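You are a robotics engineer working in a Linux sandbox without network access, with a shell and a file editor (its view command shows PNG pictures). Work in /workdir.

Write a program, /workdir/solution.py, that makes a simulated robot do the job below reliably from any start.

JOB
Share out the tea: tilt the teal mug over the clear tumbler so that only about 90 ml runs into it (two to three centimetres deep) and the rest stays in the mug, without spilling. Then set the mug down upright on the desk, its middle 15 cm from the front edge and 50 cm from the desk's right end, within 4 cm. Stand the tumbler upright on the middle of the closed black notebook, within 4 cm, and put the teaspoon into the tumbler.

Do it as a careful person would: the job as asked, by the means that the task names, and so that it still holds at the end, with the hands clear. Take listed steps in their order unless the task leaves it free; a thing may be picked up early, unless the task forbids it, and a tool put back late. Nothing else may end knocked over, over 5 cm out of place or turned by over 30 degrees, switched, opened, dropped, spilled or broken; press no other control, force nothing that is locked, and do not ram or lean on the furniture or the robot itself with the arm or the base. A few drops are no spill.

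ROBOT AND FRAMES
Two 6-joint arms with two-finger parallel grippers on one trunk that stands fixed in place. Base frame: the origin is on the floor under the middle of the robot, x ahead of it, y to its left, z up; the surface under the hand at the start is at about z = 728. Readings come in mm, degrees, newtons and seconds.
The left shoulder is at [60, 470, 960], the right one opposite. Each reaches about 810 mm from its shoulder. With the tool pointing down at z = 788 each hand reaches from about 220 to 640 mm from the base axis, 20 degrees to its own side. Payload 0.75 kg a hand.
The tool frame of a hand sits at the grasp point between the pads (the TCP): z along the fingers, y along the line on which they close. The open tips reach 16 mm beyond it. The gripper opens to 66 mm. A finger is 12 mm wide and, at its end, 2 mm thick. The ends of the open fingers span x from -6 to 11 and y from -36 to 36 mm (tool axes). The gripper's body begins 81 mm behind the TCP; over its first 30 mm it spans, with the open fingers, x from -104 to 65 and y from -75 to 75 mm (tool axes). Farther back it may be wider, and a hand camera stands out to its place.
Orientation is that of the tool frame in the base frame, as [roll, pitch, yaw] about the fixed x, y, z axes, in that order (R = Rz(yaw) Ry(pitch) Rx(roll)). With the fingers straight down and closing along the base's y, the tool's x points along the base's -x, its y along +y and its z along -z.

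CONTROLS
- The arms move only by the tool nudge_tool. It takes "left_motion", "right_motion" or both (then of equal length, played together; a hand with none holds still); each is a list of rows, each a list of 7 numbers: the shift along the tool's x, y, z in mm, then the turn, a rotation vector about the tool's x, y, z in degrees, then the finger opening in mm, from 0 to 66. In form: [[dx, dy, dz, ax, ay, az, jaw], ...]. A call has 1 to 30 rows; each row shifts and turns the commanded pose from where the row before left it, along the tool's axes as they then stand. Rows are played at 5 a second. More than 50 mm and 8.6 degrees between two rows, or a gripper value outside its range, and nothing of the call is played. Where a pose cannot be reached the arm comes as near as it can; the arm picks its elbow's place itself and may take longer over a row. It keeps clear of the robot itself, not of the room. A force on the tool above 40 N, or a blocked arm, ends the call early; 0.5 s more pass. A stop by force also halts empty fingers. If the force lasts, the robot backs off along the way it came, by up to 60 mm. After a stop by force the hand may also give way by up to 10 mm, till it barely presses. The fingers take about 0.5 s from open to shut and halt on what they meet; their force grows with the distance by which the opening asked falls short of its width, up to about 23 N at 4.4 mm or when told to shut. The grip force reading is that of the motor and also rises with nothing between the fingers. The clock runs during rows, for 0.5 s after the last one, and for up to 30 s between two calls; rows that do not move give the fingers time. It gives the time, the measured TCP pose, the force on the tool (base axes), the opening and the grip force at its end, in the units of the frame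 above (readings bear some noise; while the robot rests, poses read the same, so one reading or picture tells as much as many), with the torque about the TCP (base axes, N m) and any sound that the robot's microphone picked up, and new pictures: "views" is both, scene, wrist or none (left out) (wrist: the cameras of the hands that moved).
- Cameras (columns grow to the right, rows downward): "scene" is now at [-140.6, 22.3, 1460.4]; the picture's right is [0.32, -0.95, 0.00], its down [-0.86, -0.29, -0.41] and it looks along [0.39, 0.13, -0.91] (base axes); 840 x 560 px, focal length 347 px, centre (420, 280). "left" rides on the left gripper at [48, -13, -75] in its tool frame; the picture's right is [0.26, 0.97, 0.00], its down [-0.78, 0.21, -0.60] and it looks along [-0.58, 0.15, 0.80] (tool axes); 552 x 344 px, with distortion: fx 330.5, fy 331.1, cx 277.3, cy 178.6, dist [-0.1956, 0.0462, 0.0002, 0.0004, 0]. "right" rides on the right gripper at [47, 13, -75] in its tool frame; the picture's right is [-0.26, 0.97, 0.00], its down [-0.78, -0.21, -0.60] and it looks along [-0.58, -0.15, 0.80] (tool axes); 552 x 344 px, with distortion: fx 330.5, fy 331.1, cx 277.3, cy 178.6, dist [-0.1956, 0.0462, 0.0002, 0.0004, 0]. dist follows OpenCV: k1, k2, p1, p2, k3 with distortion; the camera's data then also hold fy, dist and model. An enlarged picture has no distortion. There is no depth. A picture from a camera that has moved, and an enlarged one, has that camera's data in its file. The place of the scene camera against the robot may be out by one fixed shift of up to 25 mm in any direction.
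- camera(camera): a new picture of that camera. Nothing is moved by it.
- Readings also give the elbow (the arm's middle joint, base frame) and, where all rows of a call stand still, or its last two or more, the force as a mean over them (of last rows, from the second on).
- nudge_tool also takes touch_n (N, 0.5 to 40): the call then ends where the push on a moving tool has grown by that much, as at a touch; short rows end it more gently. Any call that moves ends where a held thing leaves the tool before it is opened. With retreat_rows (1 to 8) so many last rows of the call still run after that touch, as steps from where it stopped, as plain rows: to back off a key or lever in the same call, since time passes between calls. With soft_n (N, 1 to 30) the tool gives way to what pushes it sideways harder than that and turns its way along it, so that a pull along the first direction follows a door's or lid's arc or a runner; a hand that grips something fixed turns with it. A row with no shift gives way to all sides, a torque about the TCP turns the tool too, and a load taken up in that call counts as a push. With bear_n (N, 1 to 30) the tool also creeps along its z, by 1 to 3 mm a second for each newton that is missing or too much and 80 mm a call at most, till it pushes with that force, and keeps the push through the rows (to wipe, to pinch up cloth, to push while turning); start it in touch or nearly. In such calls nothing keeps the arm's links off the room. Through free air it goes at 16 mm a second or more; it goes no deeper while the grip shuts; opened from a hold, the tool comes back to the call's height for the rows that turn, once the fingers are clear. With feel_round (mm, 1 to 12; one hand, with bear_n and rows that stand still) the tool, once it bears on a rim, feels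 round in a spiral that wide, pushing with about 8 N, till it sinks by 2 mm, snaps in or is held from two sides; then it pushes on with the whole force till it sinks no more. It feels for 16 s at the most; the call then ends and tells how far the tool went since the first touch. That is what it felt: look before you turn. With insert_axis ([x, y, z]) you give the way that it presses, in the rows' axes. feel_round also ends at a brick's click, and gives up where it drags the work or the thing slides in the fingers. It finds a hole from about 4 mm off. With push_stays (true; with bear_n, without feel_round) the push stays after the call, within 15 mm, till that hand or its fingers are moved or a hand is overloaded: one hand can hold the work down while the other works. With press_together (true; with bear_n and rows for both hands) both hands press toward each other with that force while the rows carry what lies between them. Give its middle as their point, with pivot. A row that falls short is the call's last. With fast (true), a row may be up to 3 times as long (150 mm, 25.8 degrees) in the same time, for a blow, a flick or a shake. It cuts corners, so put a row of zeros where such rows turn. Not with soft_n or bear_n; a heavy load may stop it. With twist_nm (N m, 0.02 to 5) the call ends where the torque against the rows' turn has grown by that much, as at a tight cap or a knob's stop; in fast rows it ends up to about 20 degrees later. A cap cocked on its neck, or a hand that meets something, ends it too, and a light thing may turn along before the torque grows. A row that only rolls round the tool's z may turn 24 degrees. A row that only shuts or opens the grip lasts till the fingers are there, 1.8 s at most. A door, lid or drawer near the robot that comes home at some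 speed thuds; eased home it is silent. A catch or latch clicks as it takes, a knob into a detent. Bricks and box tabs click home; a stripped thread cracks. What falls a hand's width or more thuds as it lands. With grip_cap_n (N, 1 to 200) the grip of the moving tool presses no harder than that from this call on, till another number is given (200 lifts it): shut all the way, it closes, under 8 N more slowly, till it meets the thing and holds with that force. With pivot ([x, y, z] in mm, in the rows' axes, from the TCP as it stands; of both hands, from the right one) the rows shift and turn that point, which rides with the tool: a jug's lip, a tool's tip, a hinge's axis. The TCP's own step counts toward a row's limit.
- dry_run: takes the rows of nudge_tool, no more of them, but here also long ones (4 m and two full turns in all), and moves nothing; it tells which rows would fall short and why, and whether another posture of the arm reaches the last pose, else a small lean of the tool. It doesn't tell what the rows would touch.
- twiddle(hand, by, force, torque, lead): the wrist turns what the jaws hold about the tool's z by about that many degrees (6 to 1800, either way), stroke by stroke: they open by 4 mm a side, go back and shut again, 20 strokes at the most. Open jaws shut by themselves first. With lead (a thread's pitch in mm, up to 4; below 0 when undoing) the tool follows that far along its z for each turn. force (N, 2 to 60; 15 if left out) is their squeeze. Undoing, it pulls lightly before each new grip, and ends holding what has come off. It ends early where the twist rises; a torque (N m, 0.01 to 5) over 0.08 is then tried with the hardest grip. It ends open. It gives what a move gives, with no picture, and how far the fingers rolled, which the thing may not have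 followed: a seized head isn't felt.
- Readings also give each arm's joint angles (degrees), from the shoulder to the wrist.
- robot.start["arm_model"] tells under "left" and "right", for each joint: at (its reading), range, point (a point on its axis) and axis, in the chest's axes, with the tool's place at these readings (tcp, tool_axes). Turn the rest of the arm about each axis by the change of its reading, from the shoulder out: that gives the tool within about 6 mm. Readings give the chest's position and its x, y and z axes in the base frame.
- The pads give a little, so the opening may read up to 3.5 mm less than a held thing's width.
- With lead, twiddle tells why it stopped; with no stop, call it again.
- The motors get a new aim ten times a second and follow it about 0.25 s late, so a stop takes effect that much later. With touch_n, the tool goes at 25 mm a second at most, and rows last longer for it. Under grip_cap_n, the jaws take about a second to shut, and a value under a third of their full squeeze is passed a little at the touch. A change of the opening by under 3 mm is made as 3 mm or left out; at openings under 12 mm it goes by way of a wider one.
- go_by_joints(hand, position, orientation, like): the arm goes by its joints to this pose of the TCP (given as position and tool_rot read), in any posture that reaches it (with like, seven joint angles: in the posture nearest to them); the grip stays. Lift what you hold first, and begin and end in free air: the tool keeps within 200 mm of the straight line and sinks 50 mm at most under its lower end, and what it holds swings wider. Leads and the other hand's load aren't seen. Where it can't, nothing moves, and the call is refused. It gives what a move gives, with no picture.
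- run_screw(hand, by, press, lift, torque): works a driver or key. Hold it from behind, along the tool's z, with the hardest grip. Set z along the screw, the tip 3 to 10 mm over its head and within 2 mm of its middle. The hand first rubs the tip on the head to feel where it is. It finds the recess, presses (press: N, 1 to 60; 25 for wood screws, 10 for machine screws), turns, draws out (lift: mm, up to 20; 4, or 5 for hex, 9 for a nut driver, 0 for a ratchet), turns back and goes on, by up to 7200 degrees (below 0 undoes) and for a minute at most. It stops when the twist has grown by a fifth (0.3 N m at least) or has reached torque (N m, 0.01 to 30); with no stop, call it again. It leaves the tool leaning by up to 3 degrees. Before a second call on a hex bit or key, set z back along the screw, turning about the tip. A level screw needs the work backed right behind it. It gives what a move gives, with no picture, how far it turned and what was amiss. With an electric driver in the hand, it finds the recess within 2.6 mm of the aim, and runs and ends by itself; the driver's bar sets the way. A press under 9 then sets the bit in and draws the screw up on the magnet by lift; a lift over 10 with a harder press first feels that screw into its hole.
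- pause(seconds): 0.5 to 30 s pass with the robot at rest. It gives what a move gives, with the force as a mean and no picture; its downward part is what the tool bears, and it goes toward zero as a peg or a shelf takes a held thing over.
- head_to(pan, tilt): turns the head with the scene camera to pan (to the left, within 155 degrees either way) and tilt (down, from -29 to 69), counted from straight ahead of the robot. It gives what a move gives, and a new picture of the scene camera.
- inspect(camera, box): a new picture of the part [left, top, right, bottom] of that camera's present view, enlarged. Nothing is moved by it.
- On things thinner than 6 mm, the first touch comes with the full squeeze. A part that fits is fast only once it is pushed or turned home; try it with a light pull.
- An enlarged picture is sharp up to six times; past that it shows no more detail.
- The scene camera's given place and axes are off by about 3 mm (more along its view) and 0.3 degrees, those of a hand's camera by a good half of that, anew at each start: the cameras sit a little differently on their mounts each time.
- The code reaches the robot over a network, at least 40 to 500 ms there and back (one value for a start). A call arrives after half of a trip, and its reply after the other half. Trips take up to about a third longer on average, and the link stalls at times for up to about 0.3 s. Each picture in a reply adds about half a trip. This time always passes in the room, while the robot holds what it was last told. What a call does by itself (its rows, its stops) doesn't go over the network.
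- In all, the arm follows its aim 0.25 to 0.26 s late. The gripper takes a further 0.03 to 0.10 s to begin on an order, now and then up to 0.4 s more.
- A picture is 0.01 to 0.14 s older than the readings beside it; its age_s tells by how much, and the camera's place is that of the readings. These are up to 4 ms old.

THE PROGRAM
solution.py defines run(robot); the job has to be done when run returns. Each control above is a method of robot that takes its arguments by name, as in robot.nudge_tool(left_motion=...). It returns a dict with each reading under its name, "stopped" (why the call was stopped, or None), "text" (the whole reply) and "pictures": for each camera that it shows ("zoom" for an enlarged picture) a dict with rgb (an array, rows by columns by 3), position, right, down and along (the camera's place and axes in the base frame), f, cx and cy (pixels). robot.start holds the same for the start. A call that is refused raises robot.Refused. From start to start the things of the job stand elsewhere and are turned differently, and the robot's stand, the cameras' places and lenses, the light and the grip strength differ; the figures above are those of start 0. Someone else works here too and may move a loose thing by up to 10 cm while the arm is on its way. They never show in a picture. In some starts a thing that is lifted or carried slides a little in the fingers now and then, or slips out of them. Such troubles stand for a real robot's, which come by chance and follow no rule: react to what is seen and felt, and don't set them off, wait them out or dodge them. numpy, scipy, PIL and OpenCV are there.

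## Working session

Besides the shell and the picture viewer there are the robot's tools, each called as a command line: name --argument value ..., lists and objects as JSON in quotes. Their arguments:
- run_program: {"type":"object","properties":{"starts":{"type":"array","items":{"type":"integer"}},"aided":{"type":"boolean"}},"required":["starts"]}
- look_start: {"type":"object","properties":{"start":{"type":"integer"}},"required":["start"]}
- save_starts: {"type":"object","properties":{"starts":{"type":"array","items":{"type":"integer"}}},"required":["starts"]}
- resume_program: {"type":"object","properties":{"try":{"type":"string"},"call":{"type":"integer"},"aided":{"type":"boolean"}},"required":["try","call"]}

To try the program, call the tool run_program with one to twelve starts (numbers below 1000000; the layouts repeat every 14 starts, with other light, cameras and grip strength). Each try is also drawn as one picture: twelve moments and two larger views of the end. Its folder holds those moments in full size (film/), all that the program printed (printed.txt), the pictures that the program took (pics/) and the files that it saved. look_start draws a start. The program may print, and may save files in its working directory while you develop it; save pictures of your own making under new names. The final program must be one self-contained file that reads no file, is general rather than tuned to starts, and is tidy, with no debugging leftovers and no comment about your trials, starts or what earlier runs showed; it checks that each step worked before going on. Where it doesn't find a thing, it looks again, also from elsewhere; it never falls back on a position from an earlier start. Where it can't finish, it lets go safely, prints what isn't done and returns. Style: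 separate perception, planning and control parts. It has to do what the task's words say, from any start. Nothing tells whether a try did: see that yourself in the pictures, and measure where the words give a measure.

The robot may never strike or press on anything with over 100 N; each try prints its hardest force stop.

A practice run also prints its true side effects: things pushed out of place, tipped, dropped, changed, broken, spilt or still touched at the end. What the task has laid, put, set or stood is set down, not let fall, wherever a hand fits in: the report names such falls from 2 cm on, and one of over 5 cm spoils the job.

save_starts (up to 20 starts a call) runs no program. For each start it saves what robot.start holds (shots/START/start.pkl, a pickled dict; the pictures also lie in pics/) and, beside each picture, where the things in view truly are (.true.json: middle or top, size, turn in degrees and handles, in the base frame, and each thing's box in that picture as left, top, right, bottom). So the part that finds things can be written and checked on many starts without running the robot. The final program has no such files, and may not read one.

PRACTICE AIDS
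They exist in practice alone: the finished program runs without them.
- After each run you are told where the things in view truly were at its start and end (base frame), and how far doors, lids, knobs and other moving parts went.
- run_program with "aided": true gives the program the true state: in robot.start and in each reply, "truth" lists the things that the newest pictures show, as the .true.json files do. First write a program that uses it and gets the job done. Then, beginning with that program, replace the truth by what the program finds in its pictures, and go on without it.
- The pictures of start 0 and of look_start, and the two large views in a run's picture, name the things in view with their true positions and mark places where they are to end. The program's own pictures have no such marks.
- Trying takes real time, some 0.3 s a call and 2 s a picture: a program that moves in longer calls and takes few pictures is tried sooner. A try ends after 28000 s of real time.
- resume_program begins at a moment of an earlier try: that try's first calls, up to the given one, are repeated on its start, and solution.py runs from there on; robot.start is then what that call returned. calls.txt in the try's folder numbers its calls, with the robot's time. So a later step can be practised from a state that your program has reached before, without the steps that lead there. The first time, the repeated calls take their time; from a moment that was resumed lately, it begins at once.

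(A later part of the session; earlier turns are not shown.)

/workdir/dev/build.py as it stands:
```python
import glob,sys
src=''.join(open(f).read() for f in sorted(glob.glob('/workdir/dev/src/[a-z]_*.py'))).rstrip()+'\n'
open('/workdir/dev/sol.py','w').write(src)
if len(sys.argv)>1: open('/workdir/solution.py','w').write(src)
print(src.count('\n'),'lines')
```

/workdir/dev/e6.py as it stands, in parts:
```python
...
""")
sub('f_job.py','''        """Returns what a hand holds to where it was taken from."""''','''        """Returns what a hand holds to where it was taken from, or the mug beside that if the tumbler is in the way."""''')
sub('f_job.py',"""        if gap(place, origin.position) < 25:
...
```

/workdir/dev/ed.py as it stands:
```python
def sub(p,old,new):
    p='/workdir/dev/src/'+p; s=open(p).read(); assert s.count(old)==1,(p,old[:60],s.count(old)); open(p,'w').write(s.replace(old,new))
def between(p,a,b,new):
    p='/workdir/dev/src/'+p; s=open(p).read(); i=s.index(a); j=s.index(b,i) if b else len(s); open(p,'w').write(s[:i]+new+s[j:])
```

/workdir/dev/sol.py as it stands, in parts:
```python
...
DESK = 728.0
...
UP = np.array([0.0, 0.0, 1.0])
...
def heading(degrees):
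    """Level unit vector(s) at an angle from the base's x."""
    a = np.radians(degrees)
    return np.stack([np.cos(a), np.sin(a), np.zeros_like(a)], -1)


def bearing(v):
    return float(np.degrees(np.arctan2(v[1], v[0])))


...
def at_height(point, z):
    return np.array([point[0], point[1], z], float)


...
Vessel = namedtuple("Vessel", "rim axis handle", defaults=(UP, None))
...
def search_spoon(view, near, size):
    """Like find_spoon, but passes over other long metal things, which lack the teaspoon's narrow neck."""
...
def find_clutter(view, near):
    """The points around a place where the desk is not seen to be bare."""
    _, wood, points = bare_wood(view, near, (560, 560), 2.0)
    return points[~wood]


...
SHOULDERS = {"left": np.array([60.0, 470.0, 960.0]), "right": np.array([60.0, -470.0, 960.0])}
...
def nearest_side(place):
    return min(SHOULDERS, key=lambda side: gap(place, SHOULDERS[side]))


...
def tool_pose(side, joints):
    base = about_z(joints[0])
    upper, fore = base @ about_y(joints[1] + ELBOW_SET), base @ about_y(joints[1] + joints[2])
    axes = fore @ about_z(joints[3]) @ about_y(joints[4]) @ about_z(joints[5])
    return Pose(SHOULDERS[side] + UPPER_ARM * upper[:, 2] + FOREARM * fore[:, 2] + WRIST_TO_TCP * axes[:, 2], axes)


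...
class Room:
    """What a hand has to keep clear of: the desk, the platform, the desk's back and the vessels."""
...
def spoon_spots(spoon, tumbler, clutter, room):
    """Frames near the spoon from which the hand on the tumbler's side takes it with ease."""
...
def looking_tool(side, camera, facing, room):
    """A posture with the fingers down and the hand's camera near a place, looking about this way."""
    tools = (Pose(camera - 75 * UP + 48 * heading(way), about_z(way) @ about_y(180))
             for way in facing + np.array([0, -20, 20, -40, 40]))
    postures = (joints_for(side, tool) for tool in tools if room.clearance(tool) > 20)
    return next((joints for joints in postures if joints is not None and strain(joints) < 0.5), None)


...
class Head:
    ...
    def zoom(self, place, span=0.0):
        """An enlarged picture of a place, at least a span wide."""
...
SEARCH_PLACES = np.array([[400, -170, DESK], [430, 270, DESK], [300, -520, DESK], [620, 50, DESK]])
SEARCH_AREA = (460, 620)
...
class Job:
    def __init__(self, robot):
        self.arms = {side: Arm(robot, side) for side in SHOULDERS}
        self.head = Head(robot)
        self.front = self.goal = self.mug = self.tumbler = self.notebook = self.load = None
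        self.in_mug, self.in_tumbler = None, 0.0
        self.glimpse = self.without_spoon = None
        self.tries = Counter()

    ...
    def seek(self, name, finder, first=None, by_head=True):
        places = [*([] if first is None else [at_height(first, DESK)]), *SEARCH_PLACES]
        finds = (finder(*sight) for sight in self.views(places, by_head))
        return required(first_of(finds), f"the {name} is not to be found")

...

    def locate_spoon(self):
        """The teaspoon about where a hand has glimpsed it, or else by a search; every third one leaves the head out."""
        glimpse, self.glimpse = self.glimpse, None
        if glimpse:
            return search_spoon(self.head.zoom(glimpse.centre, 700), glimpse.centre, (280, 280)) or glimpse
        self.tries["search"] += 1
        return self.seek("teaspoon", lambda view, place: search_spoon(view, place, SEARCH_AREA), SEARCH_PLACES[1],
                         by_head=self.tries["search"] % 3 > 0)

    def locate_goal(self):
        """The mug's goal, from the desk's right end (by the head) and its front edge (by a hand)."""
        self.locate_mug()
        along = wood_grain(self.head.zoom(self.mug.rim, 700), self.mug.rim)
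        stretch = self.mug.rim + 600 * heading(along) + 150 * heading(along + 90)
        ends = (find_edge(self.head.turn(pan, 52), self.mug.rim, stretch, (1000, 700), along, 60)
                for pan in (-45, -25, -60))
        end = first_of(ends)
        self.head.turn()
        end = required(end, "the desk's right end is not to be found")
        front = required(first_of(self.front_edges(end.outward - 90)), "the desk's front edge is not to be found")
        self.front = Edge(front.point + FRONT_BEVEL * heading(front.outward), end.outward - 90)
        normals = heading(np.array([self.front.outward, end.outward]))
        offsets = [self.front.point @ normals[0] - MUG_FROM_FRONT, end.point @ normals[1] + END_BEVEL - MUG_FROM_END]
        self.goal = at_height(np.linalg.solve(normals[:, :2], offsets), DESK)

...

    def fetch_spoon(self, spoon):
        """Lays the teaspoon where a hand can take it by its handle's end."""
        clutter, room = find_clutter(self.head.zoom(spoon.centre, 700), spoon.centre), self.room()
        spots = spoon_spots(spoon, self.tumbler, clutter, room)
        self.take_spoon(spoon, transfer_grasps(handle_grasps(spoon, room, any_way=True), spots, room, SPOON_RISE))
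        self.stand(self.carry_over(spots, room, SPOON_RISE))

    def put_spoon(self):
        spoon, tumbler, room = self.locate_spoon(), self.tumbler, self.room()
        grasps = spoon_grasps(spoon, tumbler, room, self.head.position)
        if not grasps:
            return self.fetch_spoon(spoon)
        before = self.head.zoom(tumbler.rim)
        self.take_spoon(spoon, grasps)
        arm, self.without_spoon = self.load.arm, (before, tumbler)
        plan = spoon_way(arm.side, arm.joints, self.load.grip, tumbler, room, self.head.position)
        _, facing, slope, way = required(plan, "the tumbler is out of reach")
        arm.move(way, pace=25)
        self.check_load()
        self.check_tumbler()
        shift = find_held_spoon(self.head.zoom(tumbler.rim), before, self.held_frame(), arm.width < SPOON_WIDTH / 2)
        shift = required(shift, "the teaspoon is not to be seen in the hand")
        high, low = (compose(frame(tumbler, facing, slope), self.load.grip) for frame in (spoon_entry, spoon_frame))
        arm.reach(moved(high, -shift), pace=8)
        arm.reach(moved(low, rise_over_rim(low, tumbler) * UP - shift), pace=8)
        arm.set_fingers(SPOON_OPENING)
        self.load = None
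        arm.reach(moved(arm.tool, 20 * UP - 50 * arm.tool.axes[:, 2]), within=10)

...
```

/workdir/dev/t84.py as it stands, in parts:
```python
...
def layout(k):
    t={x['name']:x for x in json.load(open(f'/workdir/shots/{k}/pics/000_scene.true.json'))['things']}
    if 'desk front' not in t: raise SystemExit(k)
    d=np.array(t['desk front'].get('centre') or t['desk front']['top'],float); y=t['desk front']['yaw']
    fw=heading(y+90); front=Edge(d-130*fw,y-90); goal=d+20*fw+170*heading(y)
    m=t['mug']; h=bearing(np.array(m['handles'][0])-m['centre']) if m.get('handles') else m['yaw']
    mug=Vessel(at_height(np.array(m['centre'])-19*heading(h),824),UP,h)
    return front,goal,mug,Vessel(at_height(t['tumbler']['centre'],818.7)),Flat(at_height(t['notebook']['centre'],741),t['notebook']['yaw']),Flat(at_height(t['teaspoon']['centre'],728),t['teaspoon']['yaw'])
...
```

```bash
cd /workdir/dev; cat > e8.py <<'E'
from ed import *
sub('f_job.py',"self.front = self.goal = self.mug = self.tumbler = self.notebook = self.load = None","self.front = self.goal = self.mug = self.tumbler = self.notebook = self.spoon = self.load = None")
between('f_job.py','    def locate_spoon(self):','    def locate_goal','''    def locate_spoon(self):
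        """The teaspoon about where a hand has glimpsed it, or else by a search; every third one leaves the head out."""
        glimpse, self.glimpse = self.glimpse, None
        if glimpse:
            self.spoon = search_spoon(self.head.zoom(glimpse.centre, 700), glimpse.centre, (280, 280)) or glimpse
        else:
            self.tries["search"] += 1
            self.spoon = self.seek("teaspoon", lambda view, place: search_spoon(view, place, SEARCH_AREA),
                                   self.spoon.centre if self.spoon else SEARCH_PLACES[1], self.tries["search"] % 3 > 0)

''')
sub('f_job.py','''    def fetch_spoon(self, spoon):
        """Lays the teaspoon where a hand can take it by its handle's end."""
        clutter, room = find_clutter(self.head.zoom(spoon.centre, 700), spoon.centre), self.room()
        spots = spoon_spots(spoon, self.tumbler, clutter, room)
''','''    def fetch_spoon(self):
        """Lays the teaspoon where a hand can take it by its handle's end."""
        spoon, room = self.spoon, self.room()
        spots = spoon_spots(spoon, self.tumbler, find_clutter(self.head.zoom(spoon.centre, 700), spoon.centre), room)
''')
sub('f_job.py','''        spoon, tumbler, room = self.locate_spoon(), self.tumbler, self.room()
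''','''        self.locate_spoon()
        spoon, tumbler, room = self.spoon, self.tumbler, self.room()
''')
sub('f_job.py',"return self.fetch_spoon(spoon)","return self.fetch_spoon()")
E
python e8.py; python build.py; awk 'length>120' sol.py; cat > t98.py <<'E'
from t86 import *
for k in range(14):
    front,goal,mug,tum,nb,sp=layout(k); room=Room(front,[Vessel(at_height(goal,824)),Vessel(nb.centre+90.7*UP)]); place=sp.centre; side=nearest_side(place); facing=bearing(place-SHOULDERS[side])
    q=looking_tool(side,at_height(place-170*heading(facing),DESK+360),facing,room); print(k,place[:2],q, q is not None and tool_pose(side,q).position)
E
python t98.py; sed -n '/^Contour = /,/^def fit_outline/p;/^def camera_shift/,/^def find_gripped_mug/p;/^def edge_lengths/,/^# Planning: the arms/p' sol.py
```

```text
1893 lines
0 [320. 323.] [-29. -35. 130.  -0.  85.   0.] [ 214.  383. 1013.]
1 [392. 299.] [-27. -20. 119.   0.  80.  -0.] [ 284.  355. 1013.]
2 [364. 315.] [-27. -26. 124.   0.  82.  -0.] [ 255.  370. 1013.]
3 [452. 296.] [-24.  -9. 109.  -0.  80.  -0.] [ 340.  345. 1013.]
4 [308. 350.] [-26. -40. 133.   0.  87.  -0.] [ 198.  403. 1013.]
5 [289. 328.] [-32. -41. 134.   0.  88.  -0.] [ 185.  392. 1013.]
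6 [297. 301.] [-35. -36. 131.  -0.  85.   0.] [ 198.  372. 1013.]
7 [351. 269.] [-35. -24. 122.  -0.  81.  -0.] [ 251.  338. 1013.]
8 [438. 366.] [-15. -16. 116.  -0.  80.   0.] [ 320.  398. 1013.]
9 [639. 270.] [-19.  27.  60.   0.  93.  -0.] [ 524.  310. 1013.]
10 [411. 294.] [-27. -16. 116.   0.  80.  -0.] [ 302.  349. 1013.]
11 [311. 321.] [-31. -36. 131.  -0.  85.   0.] [ 206.  383. 1013.]
12 [269. 402.] [-18. -52. 138.   0.  94.  -0.] [ 153.  440. 1013.]
13 [343. 312.] [-29. -29. 127.   0.  83.  -0.] [ 236.  371. 1013.]
Contour = namedtuple("Contour", "points outward image ridge pad", defaults=(0.0, 0.0))
Fit = namedtuple("Fit", "params quality")


def contour_pixels(view, contour):
    """Pixels of a contour and its outward normals in the picture."""
    pixels = view.project(contour.points)
    along = unit(np.gradient(pixels, axis=0) + 1e-9)
    normals = np.stack([along[:, 1], -along[:, 0]], 1)
    away = view.project(contour.points + contour.outward) - pixels
    normals *= np.where((normals * away).sum(1, keepdims=True) < 0, -1, 1)
    return pixels + normals * contour.pad * view.scale(contour.points)[:, None], normals


def search_edges(view, contour, reach):
    """For each contour point, the best edge or ridge along its normal."""
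    pixels, normals = contour_pixels(view, contour)
    scale = float(np.clip(np.median(view.scale(contour.points)), 0.1, 8))
    span = max(2, round(2 * contour.ridge * scale)) if contour.ridge else 3
    count = int(2 * max(reach * scale, 2.0)) + span
    offsets = np.arange(-count, count + 1) / 2
    places = pixels[:, None] + offsets[None, :, None] * normals[:, None]
    profile = cv2.GaussianBlur(sample(contour.image, places), (0, 0), 1.2, sigmaY=0.01)
    inner, middle, outer = profile[:, :-2 * span], profile[:, span:-span], profile[:, 2 * span:]
    response = np.minimum(inner, outer) - middle if contour.ridge else inner - outer
    places, offsets = places[:, span:-span], offsets[span:-span]
    response = response * view.shows(places, 3)
    best = (response * (1 - 0.5 * (offsets / offsets[-1]) ** 2)).argmax(1)
    strength = response[np.arange(len(best)), best]
    near = np.abs(np.arange(len(offsets)) - best[:, None]) <= span
    weight = (np.maximum(response - 0.6 * strength[:, None], 0) + 1e-9) * near
    found = (weight * offsets).sum(1) / weight.sum(1)
    usable = view.shows(pixels, 3) & ~view.behind_platform(contour.points)
    return pixels + found[:, None] * normals, normals, strength, usable


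def fit_outline(view, outline, start, spread, reaches, contrast=0.12, in_view=0.4):
def camera_shift(view, guess=(0, 0, 0), spread=(25, 25, 25)):
    """How far the head camera lies from its given place, by the edges of the robot's platform."""
    def outline(shift):
        front = np.linspace([PLATFORM_FRONT, -520, PLATFORM_TOP], [PLATFORM_FRONT, 520, PLATFORM_TOP], 60)
        contours = [Contour(front - shift, heading(0), -view.red)]
        for sign in (-1, 1):
            side = np.linspace([-160, 0, 0], [160, 0, 0], 50) + [0, sign * PLATFORM_SIDE, PLATFORM_TOP]
            contours.append(Contour(side - shift, heading(90 * sign), -view.red))
        return contours

    fit = fit_outline(view, outline, guess, spread, [45, 25, 12, 6, 3], contrast=0.2)
    return fit.params if fit.quality > 0.4 else None


def mug_outline(view, rim, axis, count=90):
    """The white rim, the two sides and the rounded foot of the mug."""
    toward = view.position - rim
    above = toward @ axis
    toward = toward - above * axis
    nearness = min(MUG_RADIUS / np.linalg.norm(toward), 0.99)
    toward = unit(toward)
    across = np.cross(axis, toward)
    contours = [Contour(*circle(rim - 0.3 * axis, axis, MUG_RADIUS - 0.4, count), view.white)]
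    for sign in (-1, 1):
        outward = nearness * toward + sign * np.sqrt(1 - nearness ** 2) * across
        side = rim + MUG_RADIUS * outward - np.linspace(8, MUG_HEIGHT - 10, 25)[:, None] * axis
        contours.append(Contour(side, outward, view.teal))
    arc = np.linspace(-1, 1, 40)
    arc = arc * np.arccos(nearness) if above > -MUG_HEIGHT else np.pi + arc * np.arccos(-nearness)
    outward = np.cos(arc)[:, None] * toward + np.sin(arc)[:, None] * across
    rounding = 8.0
    foot = rim - (MUG_HEIGHT - rounding) * axis + (MUG_RADIUS - rounding) * outward
    return contours + [Contour(foot, outward - axis, view.teal, pad=rounding)]


def blobs(view, mask, z):
    """Places at height z of the patches of a mask that are about a vessel's size or less, the largest first."""
    _, _, stats, centres = cv2.connectedComponentsWithStats(mask.astype(np.uint8))
    places = view.on_plane(centres[1:], z)
    areas = stats[1:, cv2.CC_STAT_AREA] / view.scale(places) ** 2
    return [places[i] for i in np.argsort(-areas) if 200 < areas[i] < 20000 and np.linalg.norm(places[i, :2]) < 1000]


def teal_blobs(view):
    _, g, b = np.moveaxis(view.rgb, -1, 0)
    return blobs(view, (view.teal > 0.25) & (g > 0.75 * b) & (b > 0.6 * g) & (g > 40), DESK + 45)


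def tea_blobs(view):
    """Tea is redder than the wood: its green is nearer to its blue than to its red."""
    r, g, b = np.moveaxis(cv2.GaussianBlur(view.rgb, (0, 0), 3) + 5, -1, 0)
    red = ((r - g) / (r + g) - (g - b) / (g + b) > 0.1).astype(np.uint8)
    return blobs(view, cv2.morphologyEx(red, cv2.MORPH_OPEN, np.ones((15, 15))), DESK + 35)


def rim_places(view, image, centre, size, ridge):
    """Places around a centre where a rim shows, as a dark ridge or a bright edge, the best first."""
    margin = int(TUMBLER_RADIUS) + 5
    values, seen, points = view.top_view(image, centre, np.add(size, 2 * margin), 1.0)
    values = np.where(seen, values, np.nan)
    rows, columns = np.subtract(values.shape, 2 * margin)

    def shifted(offset):
        row, column = margin + offset[:2].round().astype(int)
        return values[row:row + rows, column:column + columns]

    score = np.zeros((rows, columns), np.float32)
    for outward in heading(np.arange(0, 360, 6)):
        inner, middle, outer = (shifted(outward * (TUMBLER_RADIUS + d)) for d in (-3, 0, 3))
        response = np.minimum(inner, outer) - middle if ridge else (inner - outer) / 3
        score += np.nan_to_num(np.clip(response, -0.03, 0.15))
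    places = []
    for _ in range(3):
        row, column = np.unravel_index(score.argmax(), score.shape)
        places.append(points[margin + row, margin + column])
        cv2.circle(score, (int(column), int(row)), 8, -9, -1)
    return places


def find_mug(view, near):
    """The mug standing on the desk near a place."""
    rim = at_height(near, DESK + MUG_HEIGHT)
    fit = best_fit(fit_outline(view, lambda p: mug_outline(view, p, UP), place, [20, 20, 1], [12, 8, 4, 2, 2])
                   for place in rim_places(view, view.red, rim, (150, 150), ridge=False))
    if fit.quality < 0.55:
        return None
    rim = at_height(fit.params, rim[2])
    return Vessel(rim, UP, handle_bearing(view, rim))


def find_held_mug(view, guess):
    """The mug in the air, near a guess. Its distance shows only in its size, so that is fitted last, on close edges."""
    sway, sight = turn_onto(UP, guess.axis), turn_onto(UP, unit(view.position - guess.rim))

    def pose(p):
        return guess.rim + sight @ p[:3], turn(sway @ [p[3], p[4], 0]) @ guess.axis

    def outline(p):
        return mug_outline(view, *pose(p))

    fit = best_fit(fit_outline(view, outline, [*offset, 0, 0, 0], [20, 20, 1, 8, 8], [15, 12, 8, 4, 2])
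                   for offset in ((0, 0), (15, 0), (-15, 0), (0, 15), (0, -15)))
    fit = fit_outline(view, outline, fit.params, [5, 5, 10, 3, 3], [2, 1, 1])
    return Vessel(*pose(fit.params)) if fit.quality > 0.52 else None


def mug_silhouette(view, rim):
    return view.silhouette(np.vstack([circle(rim + z * UP, UP, MUG_RADIUS + 2)[0] for z in (1, 6 - MUG_HEIGHT)]))


def handle_bearing(view, rim):
    """The way the handle points, from the teal that shows beside the mug's body."""
    evidence = ((view.teal > 0.12) - np.float32(0.4)) * (mug_silhouette(view, rim) == 0)
    evidence = cv2.GaussianBlur(evidence, (0, 0), 2 * view.scale(rim))
    arc = np.radians(np.linspace(-80, 80, 40))
    radii, drops = MUG_RADIUS + (HANDLE_REACH - 5 - MUG_RADIUS) * np.cos(arc), 44 + 30 * np.sin(arc)
    bearings = np.arange(-180, 180, 3.0)
    handles = rim + radii[None, :, None] * heading(bearings)[:, None] - drops[None, :, None] * UP
    return float(bearings[sample(evidence, view.project(handles)).sum(1).argmax()])


def glass_rim(view, rim, axis):
    return [Contour(*circle(rim, axis, TUMBLER_RADIUS), view.light, ridge=2.0)]


def white_rim(view, rim, axis):
    return [Contour(*circle(rim, axis, MUG_RADIUS), view.red)]


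def tea_below_rim(view, rim, bore, drops):
    """How far below a rim the tea stands, from where it meets the far wall."""
    outward = heading(bearing(rim - view.position) + np.linspace(-35, 35, 30))
    fit = best_fit(fit_outline(view, lambda p: [Contour(rim - p[0] * UP + bore * outward, outward, -view.light)],
                               [drop], [20], [6, 3, 2], contrast=0.08) for drop in drops)
    return float(fit.params[0]) if fit.quality > 0.52 else None


def tea_in_mug(view, mug):
    rim = fit_outline(view, lambda p: mug_outline(view, p, UP), mug.rim, [10, 10, 10], [3, 2, 2]).params
    drop = tea_below_rim(view, rim, MUG_BORE, range(20, 80, 10))
    return None if drop is None else MUG_SECTION * (MUG_DEPTH - drop)


def tea_in_tumbler(view, tumbler):
    drop = tea_below_rim(view, tumbler.rim, TUMBLER_BORE, range(30, 80, 8))
    return None if drop is None else TUMBLER_SECTION * (TUMBLER_DEPTH - drop)


def find_tumbler(view, near, size, tea, least=0.4):
    """The tumbler with so much tea in it, in an area around a place, if at least this share of it shows.

    It stands on the desk, or else leans with its foot on the edge of something flat.
    """
    drop = TUMBLER_DEPTH - tea / TUMBLER_SECTION
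    places = rim_places(view, view.light, at_height(near, DESK + TUMBLER_HEIGHT), size, ridge=True)

    def pose(p):
        axis = turn([p[3], p[4], 0]) @ UP
        return at_height(p, DESK + TUMBLER_HEIGHT * axis[2] + TUMBLER_FOOT * np.hypot(*axis[:2])), axis

    def outline(p):
        rim, axis = pose(p)
        rim, far = rim + p[2] * UP, heading(bearing(rim - view.position) + np.linspace(-80, 80, 45))
        level = Contour(rim - drop * axis + TUMBLER_BORE * far, far, -view.light)
        return glass_rim(view, rim, axis) + [level] * (tea > 0)

    def fit_with(lean, reaches):
        return best_fit(fit_outline(view, outline, [*place[:2], 0, 0, 0], [10, 10, 1, lean, lean], reaches, 0.06)
                        for place in places)

    standing, leaning = fit_with(0.01, [3, 2, 2]), fit_with(9, [12, 8, 4, 2, 2])
    fit = leaning if leaning.quality > max(standing.quality + 0.25, 0.6) else standing
    return Vessel(*pose(fit.params)) if fit.quality > least else None


def find_tumbler_on(view, notebook):
    """The tumbler on the black cover, where its rim is faint but its sides and the foot of its tea shine."""
    top = notebook.centre[2] + TUMBLER_HEIGHT

    def outline(p):
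        rim = at_height(p, top)
        toward = bearing(view.position - rim)
        contours = glass_rim(view, rim, UP)
        for outward in heading(toward + np.array([-86, 86])):
            side = np.linspace(TUMBLER_RADIUS * outward - 25 * UP, TUMBLER_FOOT * outward - 75 * UP, 25)
            contours.append(Contour(rim + side, outward, view.red))
        front = heading(toward + np.linspace(-45, 45, 30))
        foot = rim - TUMBLER_DEPTH * UP + (TUMBLER_BORE + 1) * front
        return contours + [Contour(foot, front - UP, view.red)]

    steps = np.arange(-84, 85, 14)
    fit = best_fit(fit_outline(view, outline, notebook.centre[:2] + offset, [15, 15], [9, 4, 2, 2], contrast=0.06)
                   for offset in product(steps, steps))
    return Vessel(at_height(fit.params, top)) if fit.quality > 0.4 else None


def find_rim(view, guess, outline, reach):
    """A vessel's rim as a hand's camera sees it, within reach of a guess."""
    sway = turn_onto(UP, guess.axis)

    def pose(p):
        return guess.rim + p[:3], turn(sway @ [p[3], p[4], 0]) @ guess.axis

    steps = np.arange(-(reach // 10), reach // 10 + 1) * 10
    fit = best_fit(fit_outline(view, lambda p: outline(view, *pose(p)), [*sway @ [a, b, 0], 0, 0], [15, 15, 10, 3, 3],
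                               [8, 4, 2, 2], contrast=0.08) for a, b in product(steps, steps))
    return Vessel(*pose(fit.params), guess.handle) if fit.quality > 0.45 else None


def find_gripped_mug(view, gripped, tool):
def edge_lengths(view, centre, size, outward, desk_colour, beyond):
    """For lines square to a bearing: over how many millimetres each has the desk on its inside only."""
    step, band = 2.0, 5
    rgb, seen, points = view.top_view(view.rgb, centre, size, step, outward)
    colour = np.log(rgb + 12) - np.log(desk_colour + 12)
    unlit = cv2.dilate((~seen | (rgb.max(-1) < 0.38 * desk_colour[0])).astype(np.uint8), np.ones((band, 1))) > 0
    tint = np.linalg.norm(colour - colour.mean(-1, keepdims=True), axis=-1)
    desk = ramp(tint, 0.24, 0.14) * ramp(colour.mean(-1), -0.45, -0.25) * ~unlit
    desk = ramp(cv2.blur(desk, (7, band)), 0.5, 0.9)
    colour, lasting = cv2.blur(colour, (3, band)), 1.0
    for rows in range(band + 1, band + 2 + int(beyond / step), band):
        change = ramp(np.linalg.norm(colour - np.roll(colour, -rows, 0), axis=-1), 0.15, 0.4)
        lasting = np.minimum(lasting, change * (1 - 0.8 * np.roll(desk, -rows, 0)))
    lengths = step * (desk * lasting * ~np.roll(unlit, -band - 1, 0)).sum(1)
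    return lengths[:-rows], points[:-rows, points.shape[1] // 2] + (band + 1) / 2 * step * heading(outward)


def find_edge(view, inside, centre, size, outward, beyond):
    """The desk's edge that faces about this bearing: the first clear one in an area around a centre."""
    rgb, wood, _ = bare_wood(view, inside, (250, 400), 2.0)
    if wood.sum() < 300:
        return None
    scans = [(*edge_lengths(view, at_height(centre, DESK), size, angle, np.median(rgb[wood], 0), beyond), angle)
             for angle in outward + np.arange(-6, 7)]
    longest = max(lengths.max() for lengths, _, _ in scans)
    if longest < 70:
        return None
    lines = [(lengths[i], i, points[i], angle) for lengths, points, angle in scans
             for i in np.flatnonzero(lengths > 0.55 * longest)]
    first = min(line[1] for line in lines)
    _, _, point, angle = max((line for line in lines if line[1] < first + 20), key=lambda line: line[0])
    return Edge(point, angle)


def aim_by_landmark(view, pivot, seen_at, true_place):
    """Turns a hand's camera about the wrist so that a landmark shows at its true place."""
    correction = turn_onto(unit(seen_at - pivot), unit(true_place - pivot))
    view.position = true_place + correction @ (view.position - seen_at)
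    view.axes = view.axes @ correction.T


# ======================================================================================
# Planning: the arms' kinematics and free room
```

```bash
cd /workdir/dev; python build.py x; python lint.py; cp sol.py v31.py; cp -r src src_v31; diff v30.py ../solution.py; cmp sol.py ../solution.py && echo same; wc -l ../solution.py
```

```text
1893 lines
unused ['_', '__init__', 'run']
undefined []
1421c1421
<         self.front = self.goal = self.mug = self.tumbler = self.notebook = self.load = None
---
>         self.front = self.goal = self.mug = self.tumbler = self.notebook = self.spoon = self.load = None
1487,1490c1487,1491
<             return search_spoon(self.head.zoom(glimpse.centre, 700), glimpse.centre, (280, 280)) or glimpse
<         self.tries["search"] += 1
<         return self.seek("teaspoon", lambda view, place: search_spoon(view, place, SEARCH_AREA), SEARCH_PLACES[1],
<                          by_head=self.tries["search"] % 3 > 0)
---
>             self.spoon = search_spoon(self.head.zoom(glimpse.centre, 700), glimpse.centre, (280, 280)) or glimpse
>         else:
>             self.tries["search"] += 1
>             self.spoon = self.seek("teaspoon", lambda view, place: search_spoon(view, place, SEARCH_AREA),
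>                                    self.spoon.centre if self.spoon else SEARCH_PLACES[1], self.tries["search"] % 3 > 0)
1809c1810
<     def fetch_spoon(self, spoon):
---
>     def fetch_spoon(self):
1811,1812c1812,1813
<         clutter, room = find_clutter(self.head.zoom(spoon.centre, 700), spoon.centre), self.room()
<         spots = spoon_spots(spoon, self.tumbler, clutter, room)
---
>         spoon, room = self.spoon, self.room()
>         spots = spoon_spots(spoon, self.tumbler, find_clutter(self.head.zoom(spoon.centre, 700), spoon.centre), room)
1817c1818,1819
<         spoon, tumbler, room = self.locate_spoon(), self.tumbler, self.room()
---
>         self.locate_spoon()
>         spoon, tumbler, room = self.spoon, self.tumbler, self.room()
1820c1822
<             return self.fetch_spoon(spoon)
---
>             return self.fetch_spoon()
same
1893 ../solution.py
```

```bash
cd /workdir; sed -n 1410,1500p solution.py; sed -n 1800,1893p solution.py
```

```text
FRONT_BEVEL, END_BEVEL = 13.0, 7.0  # how far the desk's edges reach beyond where its top is seen to end
EMPTY_TOUCH, LADEN_TOUCH = 10.0, 6.5  # upward forces beyond what friction gives a sinking hand, in newtons
CARRY_HEIGHTS = {"mug": 230.0, "tumbler": 160.0, "teaspoon": 200.0}
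MOST_MISHAPS, MOST_SLIDE = 14, 14.0
CLINGING = 4.0  # tea above the lip that the first, short pour leaves in the mug


class Job:
    def __init__(self, robot):
        self.arms = {side: Arm(robot, side) for side in SHOULDERS}
        self.head = Head(robot)
        self.front = self.goal = self.mug = self.tumbler = self.notebook = self.spoon = self.load = None
        self.in_mug, self.in_tumbler = None, 0.0
        self.glimpse = self.without_spoon = None
        self.tries = Counter()

    # ---- looking

    def room(self, without=None):
        return Room(self.front, [v for v in (self.mug, self.tumbler) if v is not None and v is not without])

    def views(self, places, by_head):
        """Pictures of these places: from the head, then from a hand if the hands are free."""
        for place in places if by_head else ():
            yield self.head.zoom(place, 700), place
        for place in places if self.load is None else ():
            arm = self.arms[nearest_side(place)]
            facing = bearing(place - SHOULDERS[arm.side])
            posture = looking_tool(arm.side, at_height(place - 170 * heading(facing), DESK + 360), facing, self.room())
            if posture is not None:
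                arm.opening = WIDE_OPEN
                arm.go(posture, self.room())
                view = arm.look()
                arm.go(PARKED, self.room())
                yield view, place

    def seek(self, name, finder, first=None, by_head=True):
        places = [*([] if first is None else [at_height(first, DESK)]), *SEARCH_PLACES]
        finds = (finder(*sight) for sight in self.views(places, by_head))
        return required(first_of(finds), f"the {name} is not to be found")

    def locate_mug(self):
        def finder(view, _):
            for place in teal_blobs(view)[:3]:
                mug = find_mug(self.head.zoom(at_height(place, DESK + 50)), place)
                if mug:
                    return mug

        self.mug = self.seek("mug", finder, self.mug and self.mug.rim)

    def locate_tumbler(self):
        def finder(view, place):
            teas = sorted(tea_blobs(view), key=lambda tea: gap(tea, place))[:3] if self.in_tumbler else []
            by_tea = first_of(self.see_tumbler(at_height(tea, DESK + TUMBLER_HEIGHT)) for tea in teas)
            by_rim = None if by_tea else find_tumbler(view, place, SEARCH_AREA, self.in_tumbler)
            return by_tea or (by_rim and self.see_tumbler(by_rim.rim))

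        last = self.tumbler and self.tumbler.rim
        seen = (self.tumbler and self.see_tumbler(last)) or self.see_tumbler_on_notebook()
        self.tumbler = seen or self.seek("tumbler", finder, last)

    def see_tumbler(self, near, least=0.4):
        """The tumbler if it stands near a place, on the notebook or on the desk."""
        on_notebook = self.notebook and gap(near, self.notebook.centre) < 100 and self.see_tumbler_on_notebook()
        return on_notebook or find_tumbler(self.head.zoom(near - 25 * UP), near, (70, 70), self.in_tumbler, least)

    def see_tumbler_on_notebook(self):
        return self.notebook and find_tumbler_on(self.head.zoom(self.notebook.centre + 50 * UP), self.notebook)

    def locate_notebook(self):
        self.notebook = self.seek("notebook", lambda view, place: find_notebook(view, place, SEARCH_AREA),
                                  self.notebook.centre if self.notebook else SEARCH_PLACES[:2].mean(0))

    def locate_spoon(self):
        """The teaspoon about where a hand has glimpsed it, or else by a search; every third one leaves the head out."""
        glimpse, self.glimpse = self.glimpse, None
        if glimpse:
            self.spoon = search_spoon(self.head.zoom(glimpse.centre, 700), glimpse.centre, (280, 280)) or glimpse
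        else:
            self.tries["search"] += 1
            self.spoon = self.seek("teaspoon", lambda view, place: search_spoon(view, place, SEARCH_AREA),
                                   self.spoon.centre if self.spoon else SEARCH_PLACES[1], self.tries["search"] % 3 > 0)

    def locate_goal(self):
        """The mug's goal, from the desk's right end (by the head) and its front edge (by a hand)."""
        self.locate_mug()
        along = wood_grain(self.head.zoom(self.mug.rim, 700), self.mug.rim)
        stretch = self.mug.rim + 600 * heading(along) + 150 * heading(along + 90)
        ends = (find_edge(self.head.turn(pan, 52), self.mug.rim, stretch, (1000, 700), along, 60)
                for pan in (-45, -25, -60))
        end = first_of(ends)
        self.take_tumbler(tumbler_spots(self.tumbler, self.notebook, self.front))
        for _ in range(3):
            last = self.notebook
            frame = self.carry_over(tumbler_spots(self.tumbler, last, self.front), room, TUMBLER_RISE)
            self.notebook = find_notebook(self.head.zoom(last.centre, 700), last.centre, (240, 240), least=0.52) or last
            if gap(self.notebook.centre, last.centre) < 15:
                break
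        self.stand(frame)
        self.tumbler = Vessel(frame.position)

    def fetch_spoon(self):
        """Lays the teaspoon where a hand can take it by its handle's end."""
        spoon, room = self.spoon, self.room()
        spots = spoon_spots(spoon, self.tumbler, find_clutter(self.head.zoom(spoon.centre, 700), spoon.centre), room)
        self.take_spoon(spoon, transfer_grasps(handle_grasps(spoon, room, any_way=True), spots, room, SPOON_RISE))
        self.stand(self.carry_over(spots, room, SPOON_RISE))

    def put_spoon(self):
        self.locate_spoon()
        spoon, tumbler, room = self.spoon, self.tumbler, self.room()
        grasps = spoon_grasps(spoon, tumbler, room, self.head.position)
        if not grasps:
            return self.fetch_spoon()
        before = self.head.zoom(tumbler.rim)
        self.take_spoon(spoon, grasps)
        arm, self.without_spoon = self.load.arm, (before, tumbler)
        plan = spoon_way(arm.side, arm.joints, self.load.grip, tumbler, room, self.head.position)
        _, facing, slope, way = required(plan, "the tumbler is out of reach")
        arm.move(way, pace=25)
        self.check_load()
        self.check_tumbler()
        shift = find_held_spoon(self.head.zoom(tumbler.rim), before, self.held_frame(), arm.width < SPOON_WIDTH / 2)
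        shift = required(shift, "the teaspoon is not to be seen in the hand")
        high, low = (compose(frame(tumbler, facing, slope), self.load.grip) for frame in (spoon_entry, spoon_frame))
        arm.reach(moved(high, -shift), pace=8)
        arm.reach(moved(low, rise_over_rim(low, tumbler) * UP - shift), pace=8)
        arm.set_fingers(SPOON_OPENING)
        self.load = None
        arm.reach(moved(arm.tool, 20 * UP - 50 * arm.tool.axes[:, 2]), within=10)

    # ---- checks

    def check_bite(self, grip):
        if grip.position[2] > self.load.grasp.grip.position[2] + MOST_SLIDE:
            raise Mishap("the rim has slid too far in the fingers")

    def check_tumbler(self):
        """Makes sure that the tumbler, partly hidden by what hangs over it, is still in its place."""
        seen = self.see_tumbler(self.tumbler.rim, least=0.3)
        if seen is None or gap(seen.rim, self.tumbler.rim) > 8:
            raise Mishap("the tumbler is not where it was")

    def tea_is_shared(self):
        return self.in_tumbler > SHARE - 13

    def mug_is_placed(self):
        """Whether the mug is on its goal, or as near as the tumbler lets it come."""
        self.locate_mug()
        middle = self.mug.rim + (HANDLE_REACH - MUG_RADIUS) / 4 * heading(self.mug.handle)
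        return gap(middle, self.goal) < (20 if gap(self.tumbler.rim, self.goal) > 130 else 90)

    def tumbler_is_placed(self):
        self.locate_notebook()
        self.locate_tumbler()
        return gap(self.tumbler.rim, self.notebook.centre) < 27

    def spoon_is_placed(self):
        if self.without_spoon is None:
            return False
        return spoon_shows_in(self.head.zoom(self.tumbler.rim), self.tumbler, *self.without_spoon)


def run(robot):
    job = Job(robot)
    steps = [("finding the mug's place", lambda: job.goal is not None, job.survey),
             ("sharing the tea", job.tea_is_shared, job.share_tea),
             ("setting down the mug", job.mug_is_placed, job.move_mug),
             ("standing the tumbler on the notebook", job.tumbler_is_placed, job.move_tumbler),
             ("putting the teaspoon into the tumbler", job.spoon_is_placed, job.put_spoon)]
    reached = 0
    for _ in range(len(steps) + MOST_MISHAPS):
        try:
            job.recover()
            for reached, (_, is_done, step) in enumerate(steps):
                if not is_done():
                    step()
                    break
            else:
                print("The job is done.")
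                return
        except (Mishap, robot.Refused) as mishap:
            print(f"While {steps[reached][0]}: {mishap}.")
    job.give_up()
    print("Not done:", ", ".join(name for name, _, _ in steps[reached:]))
```

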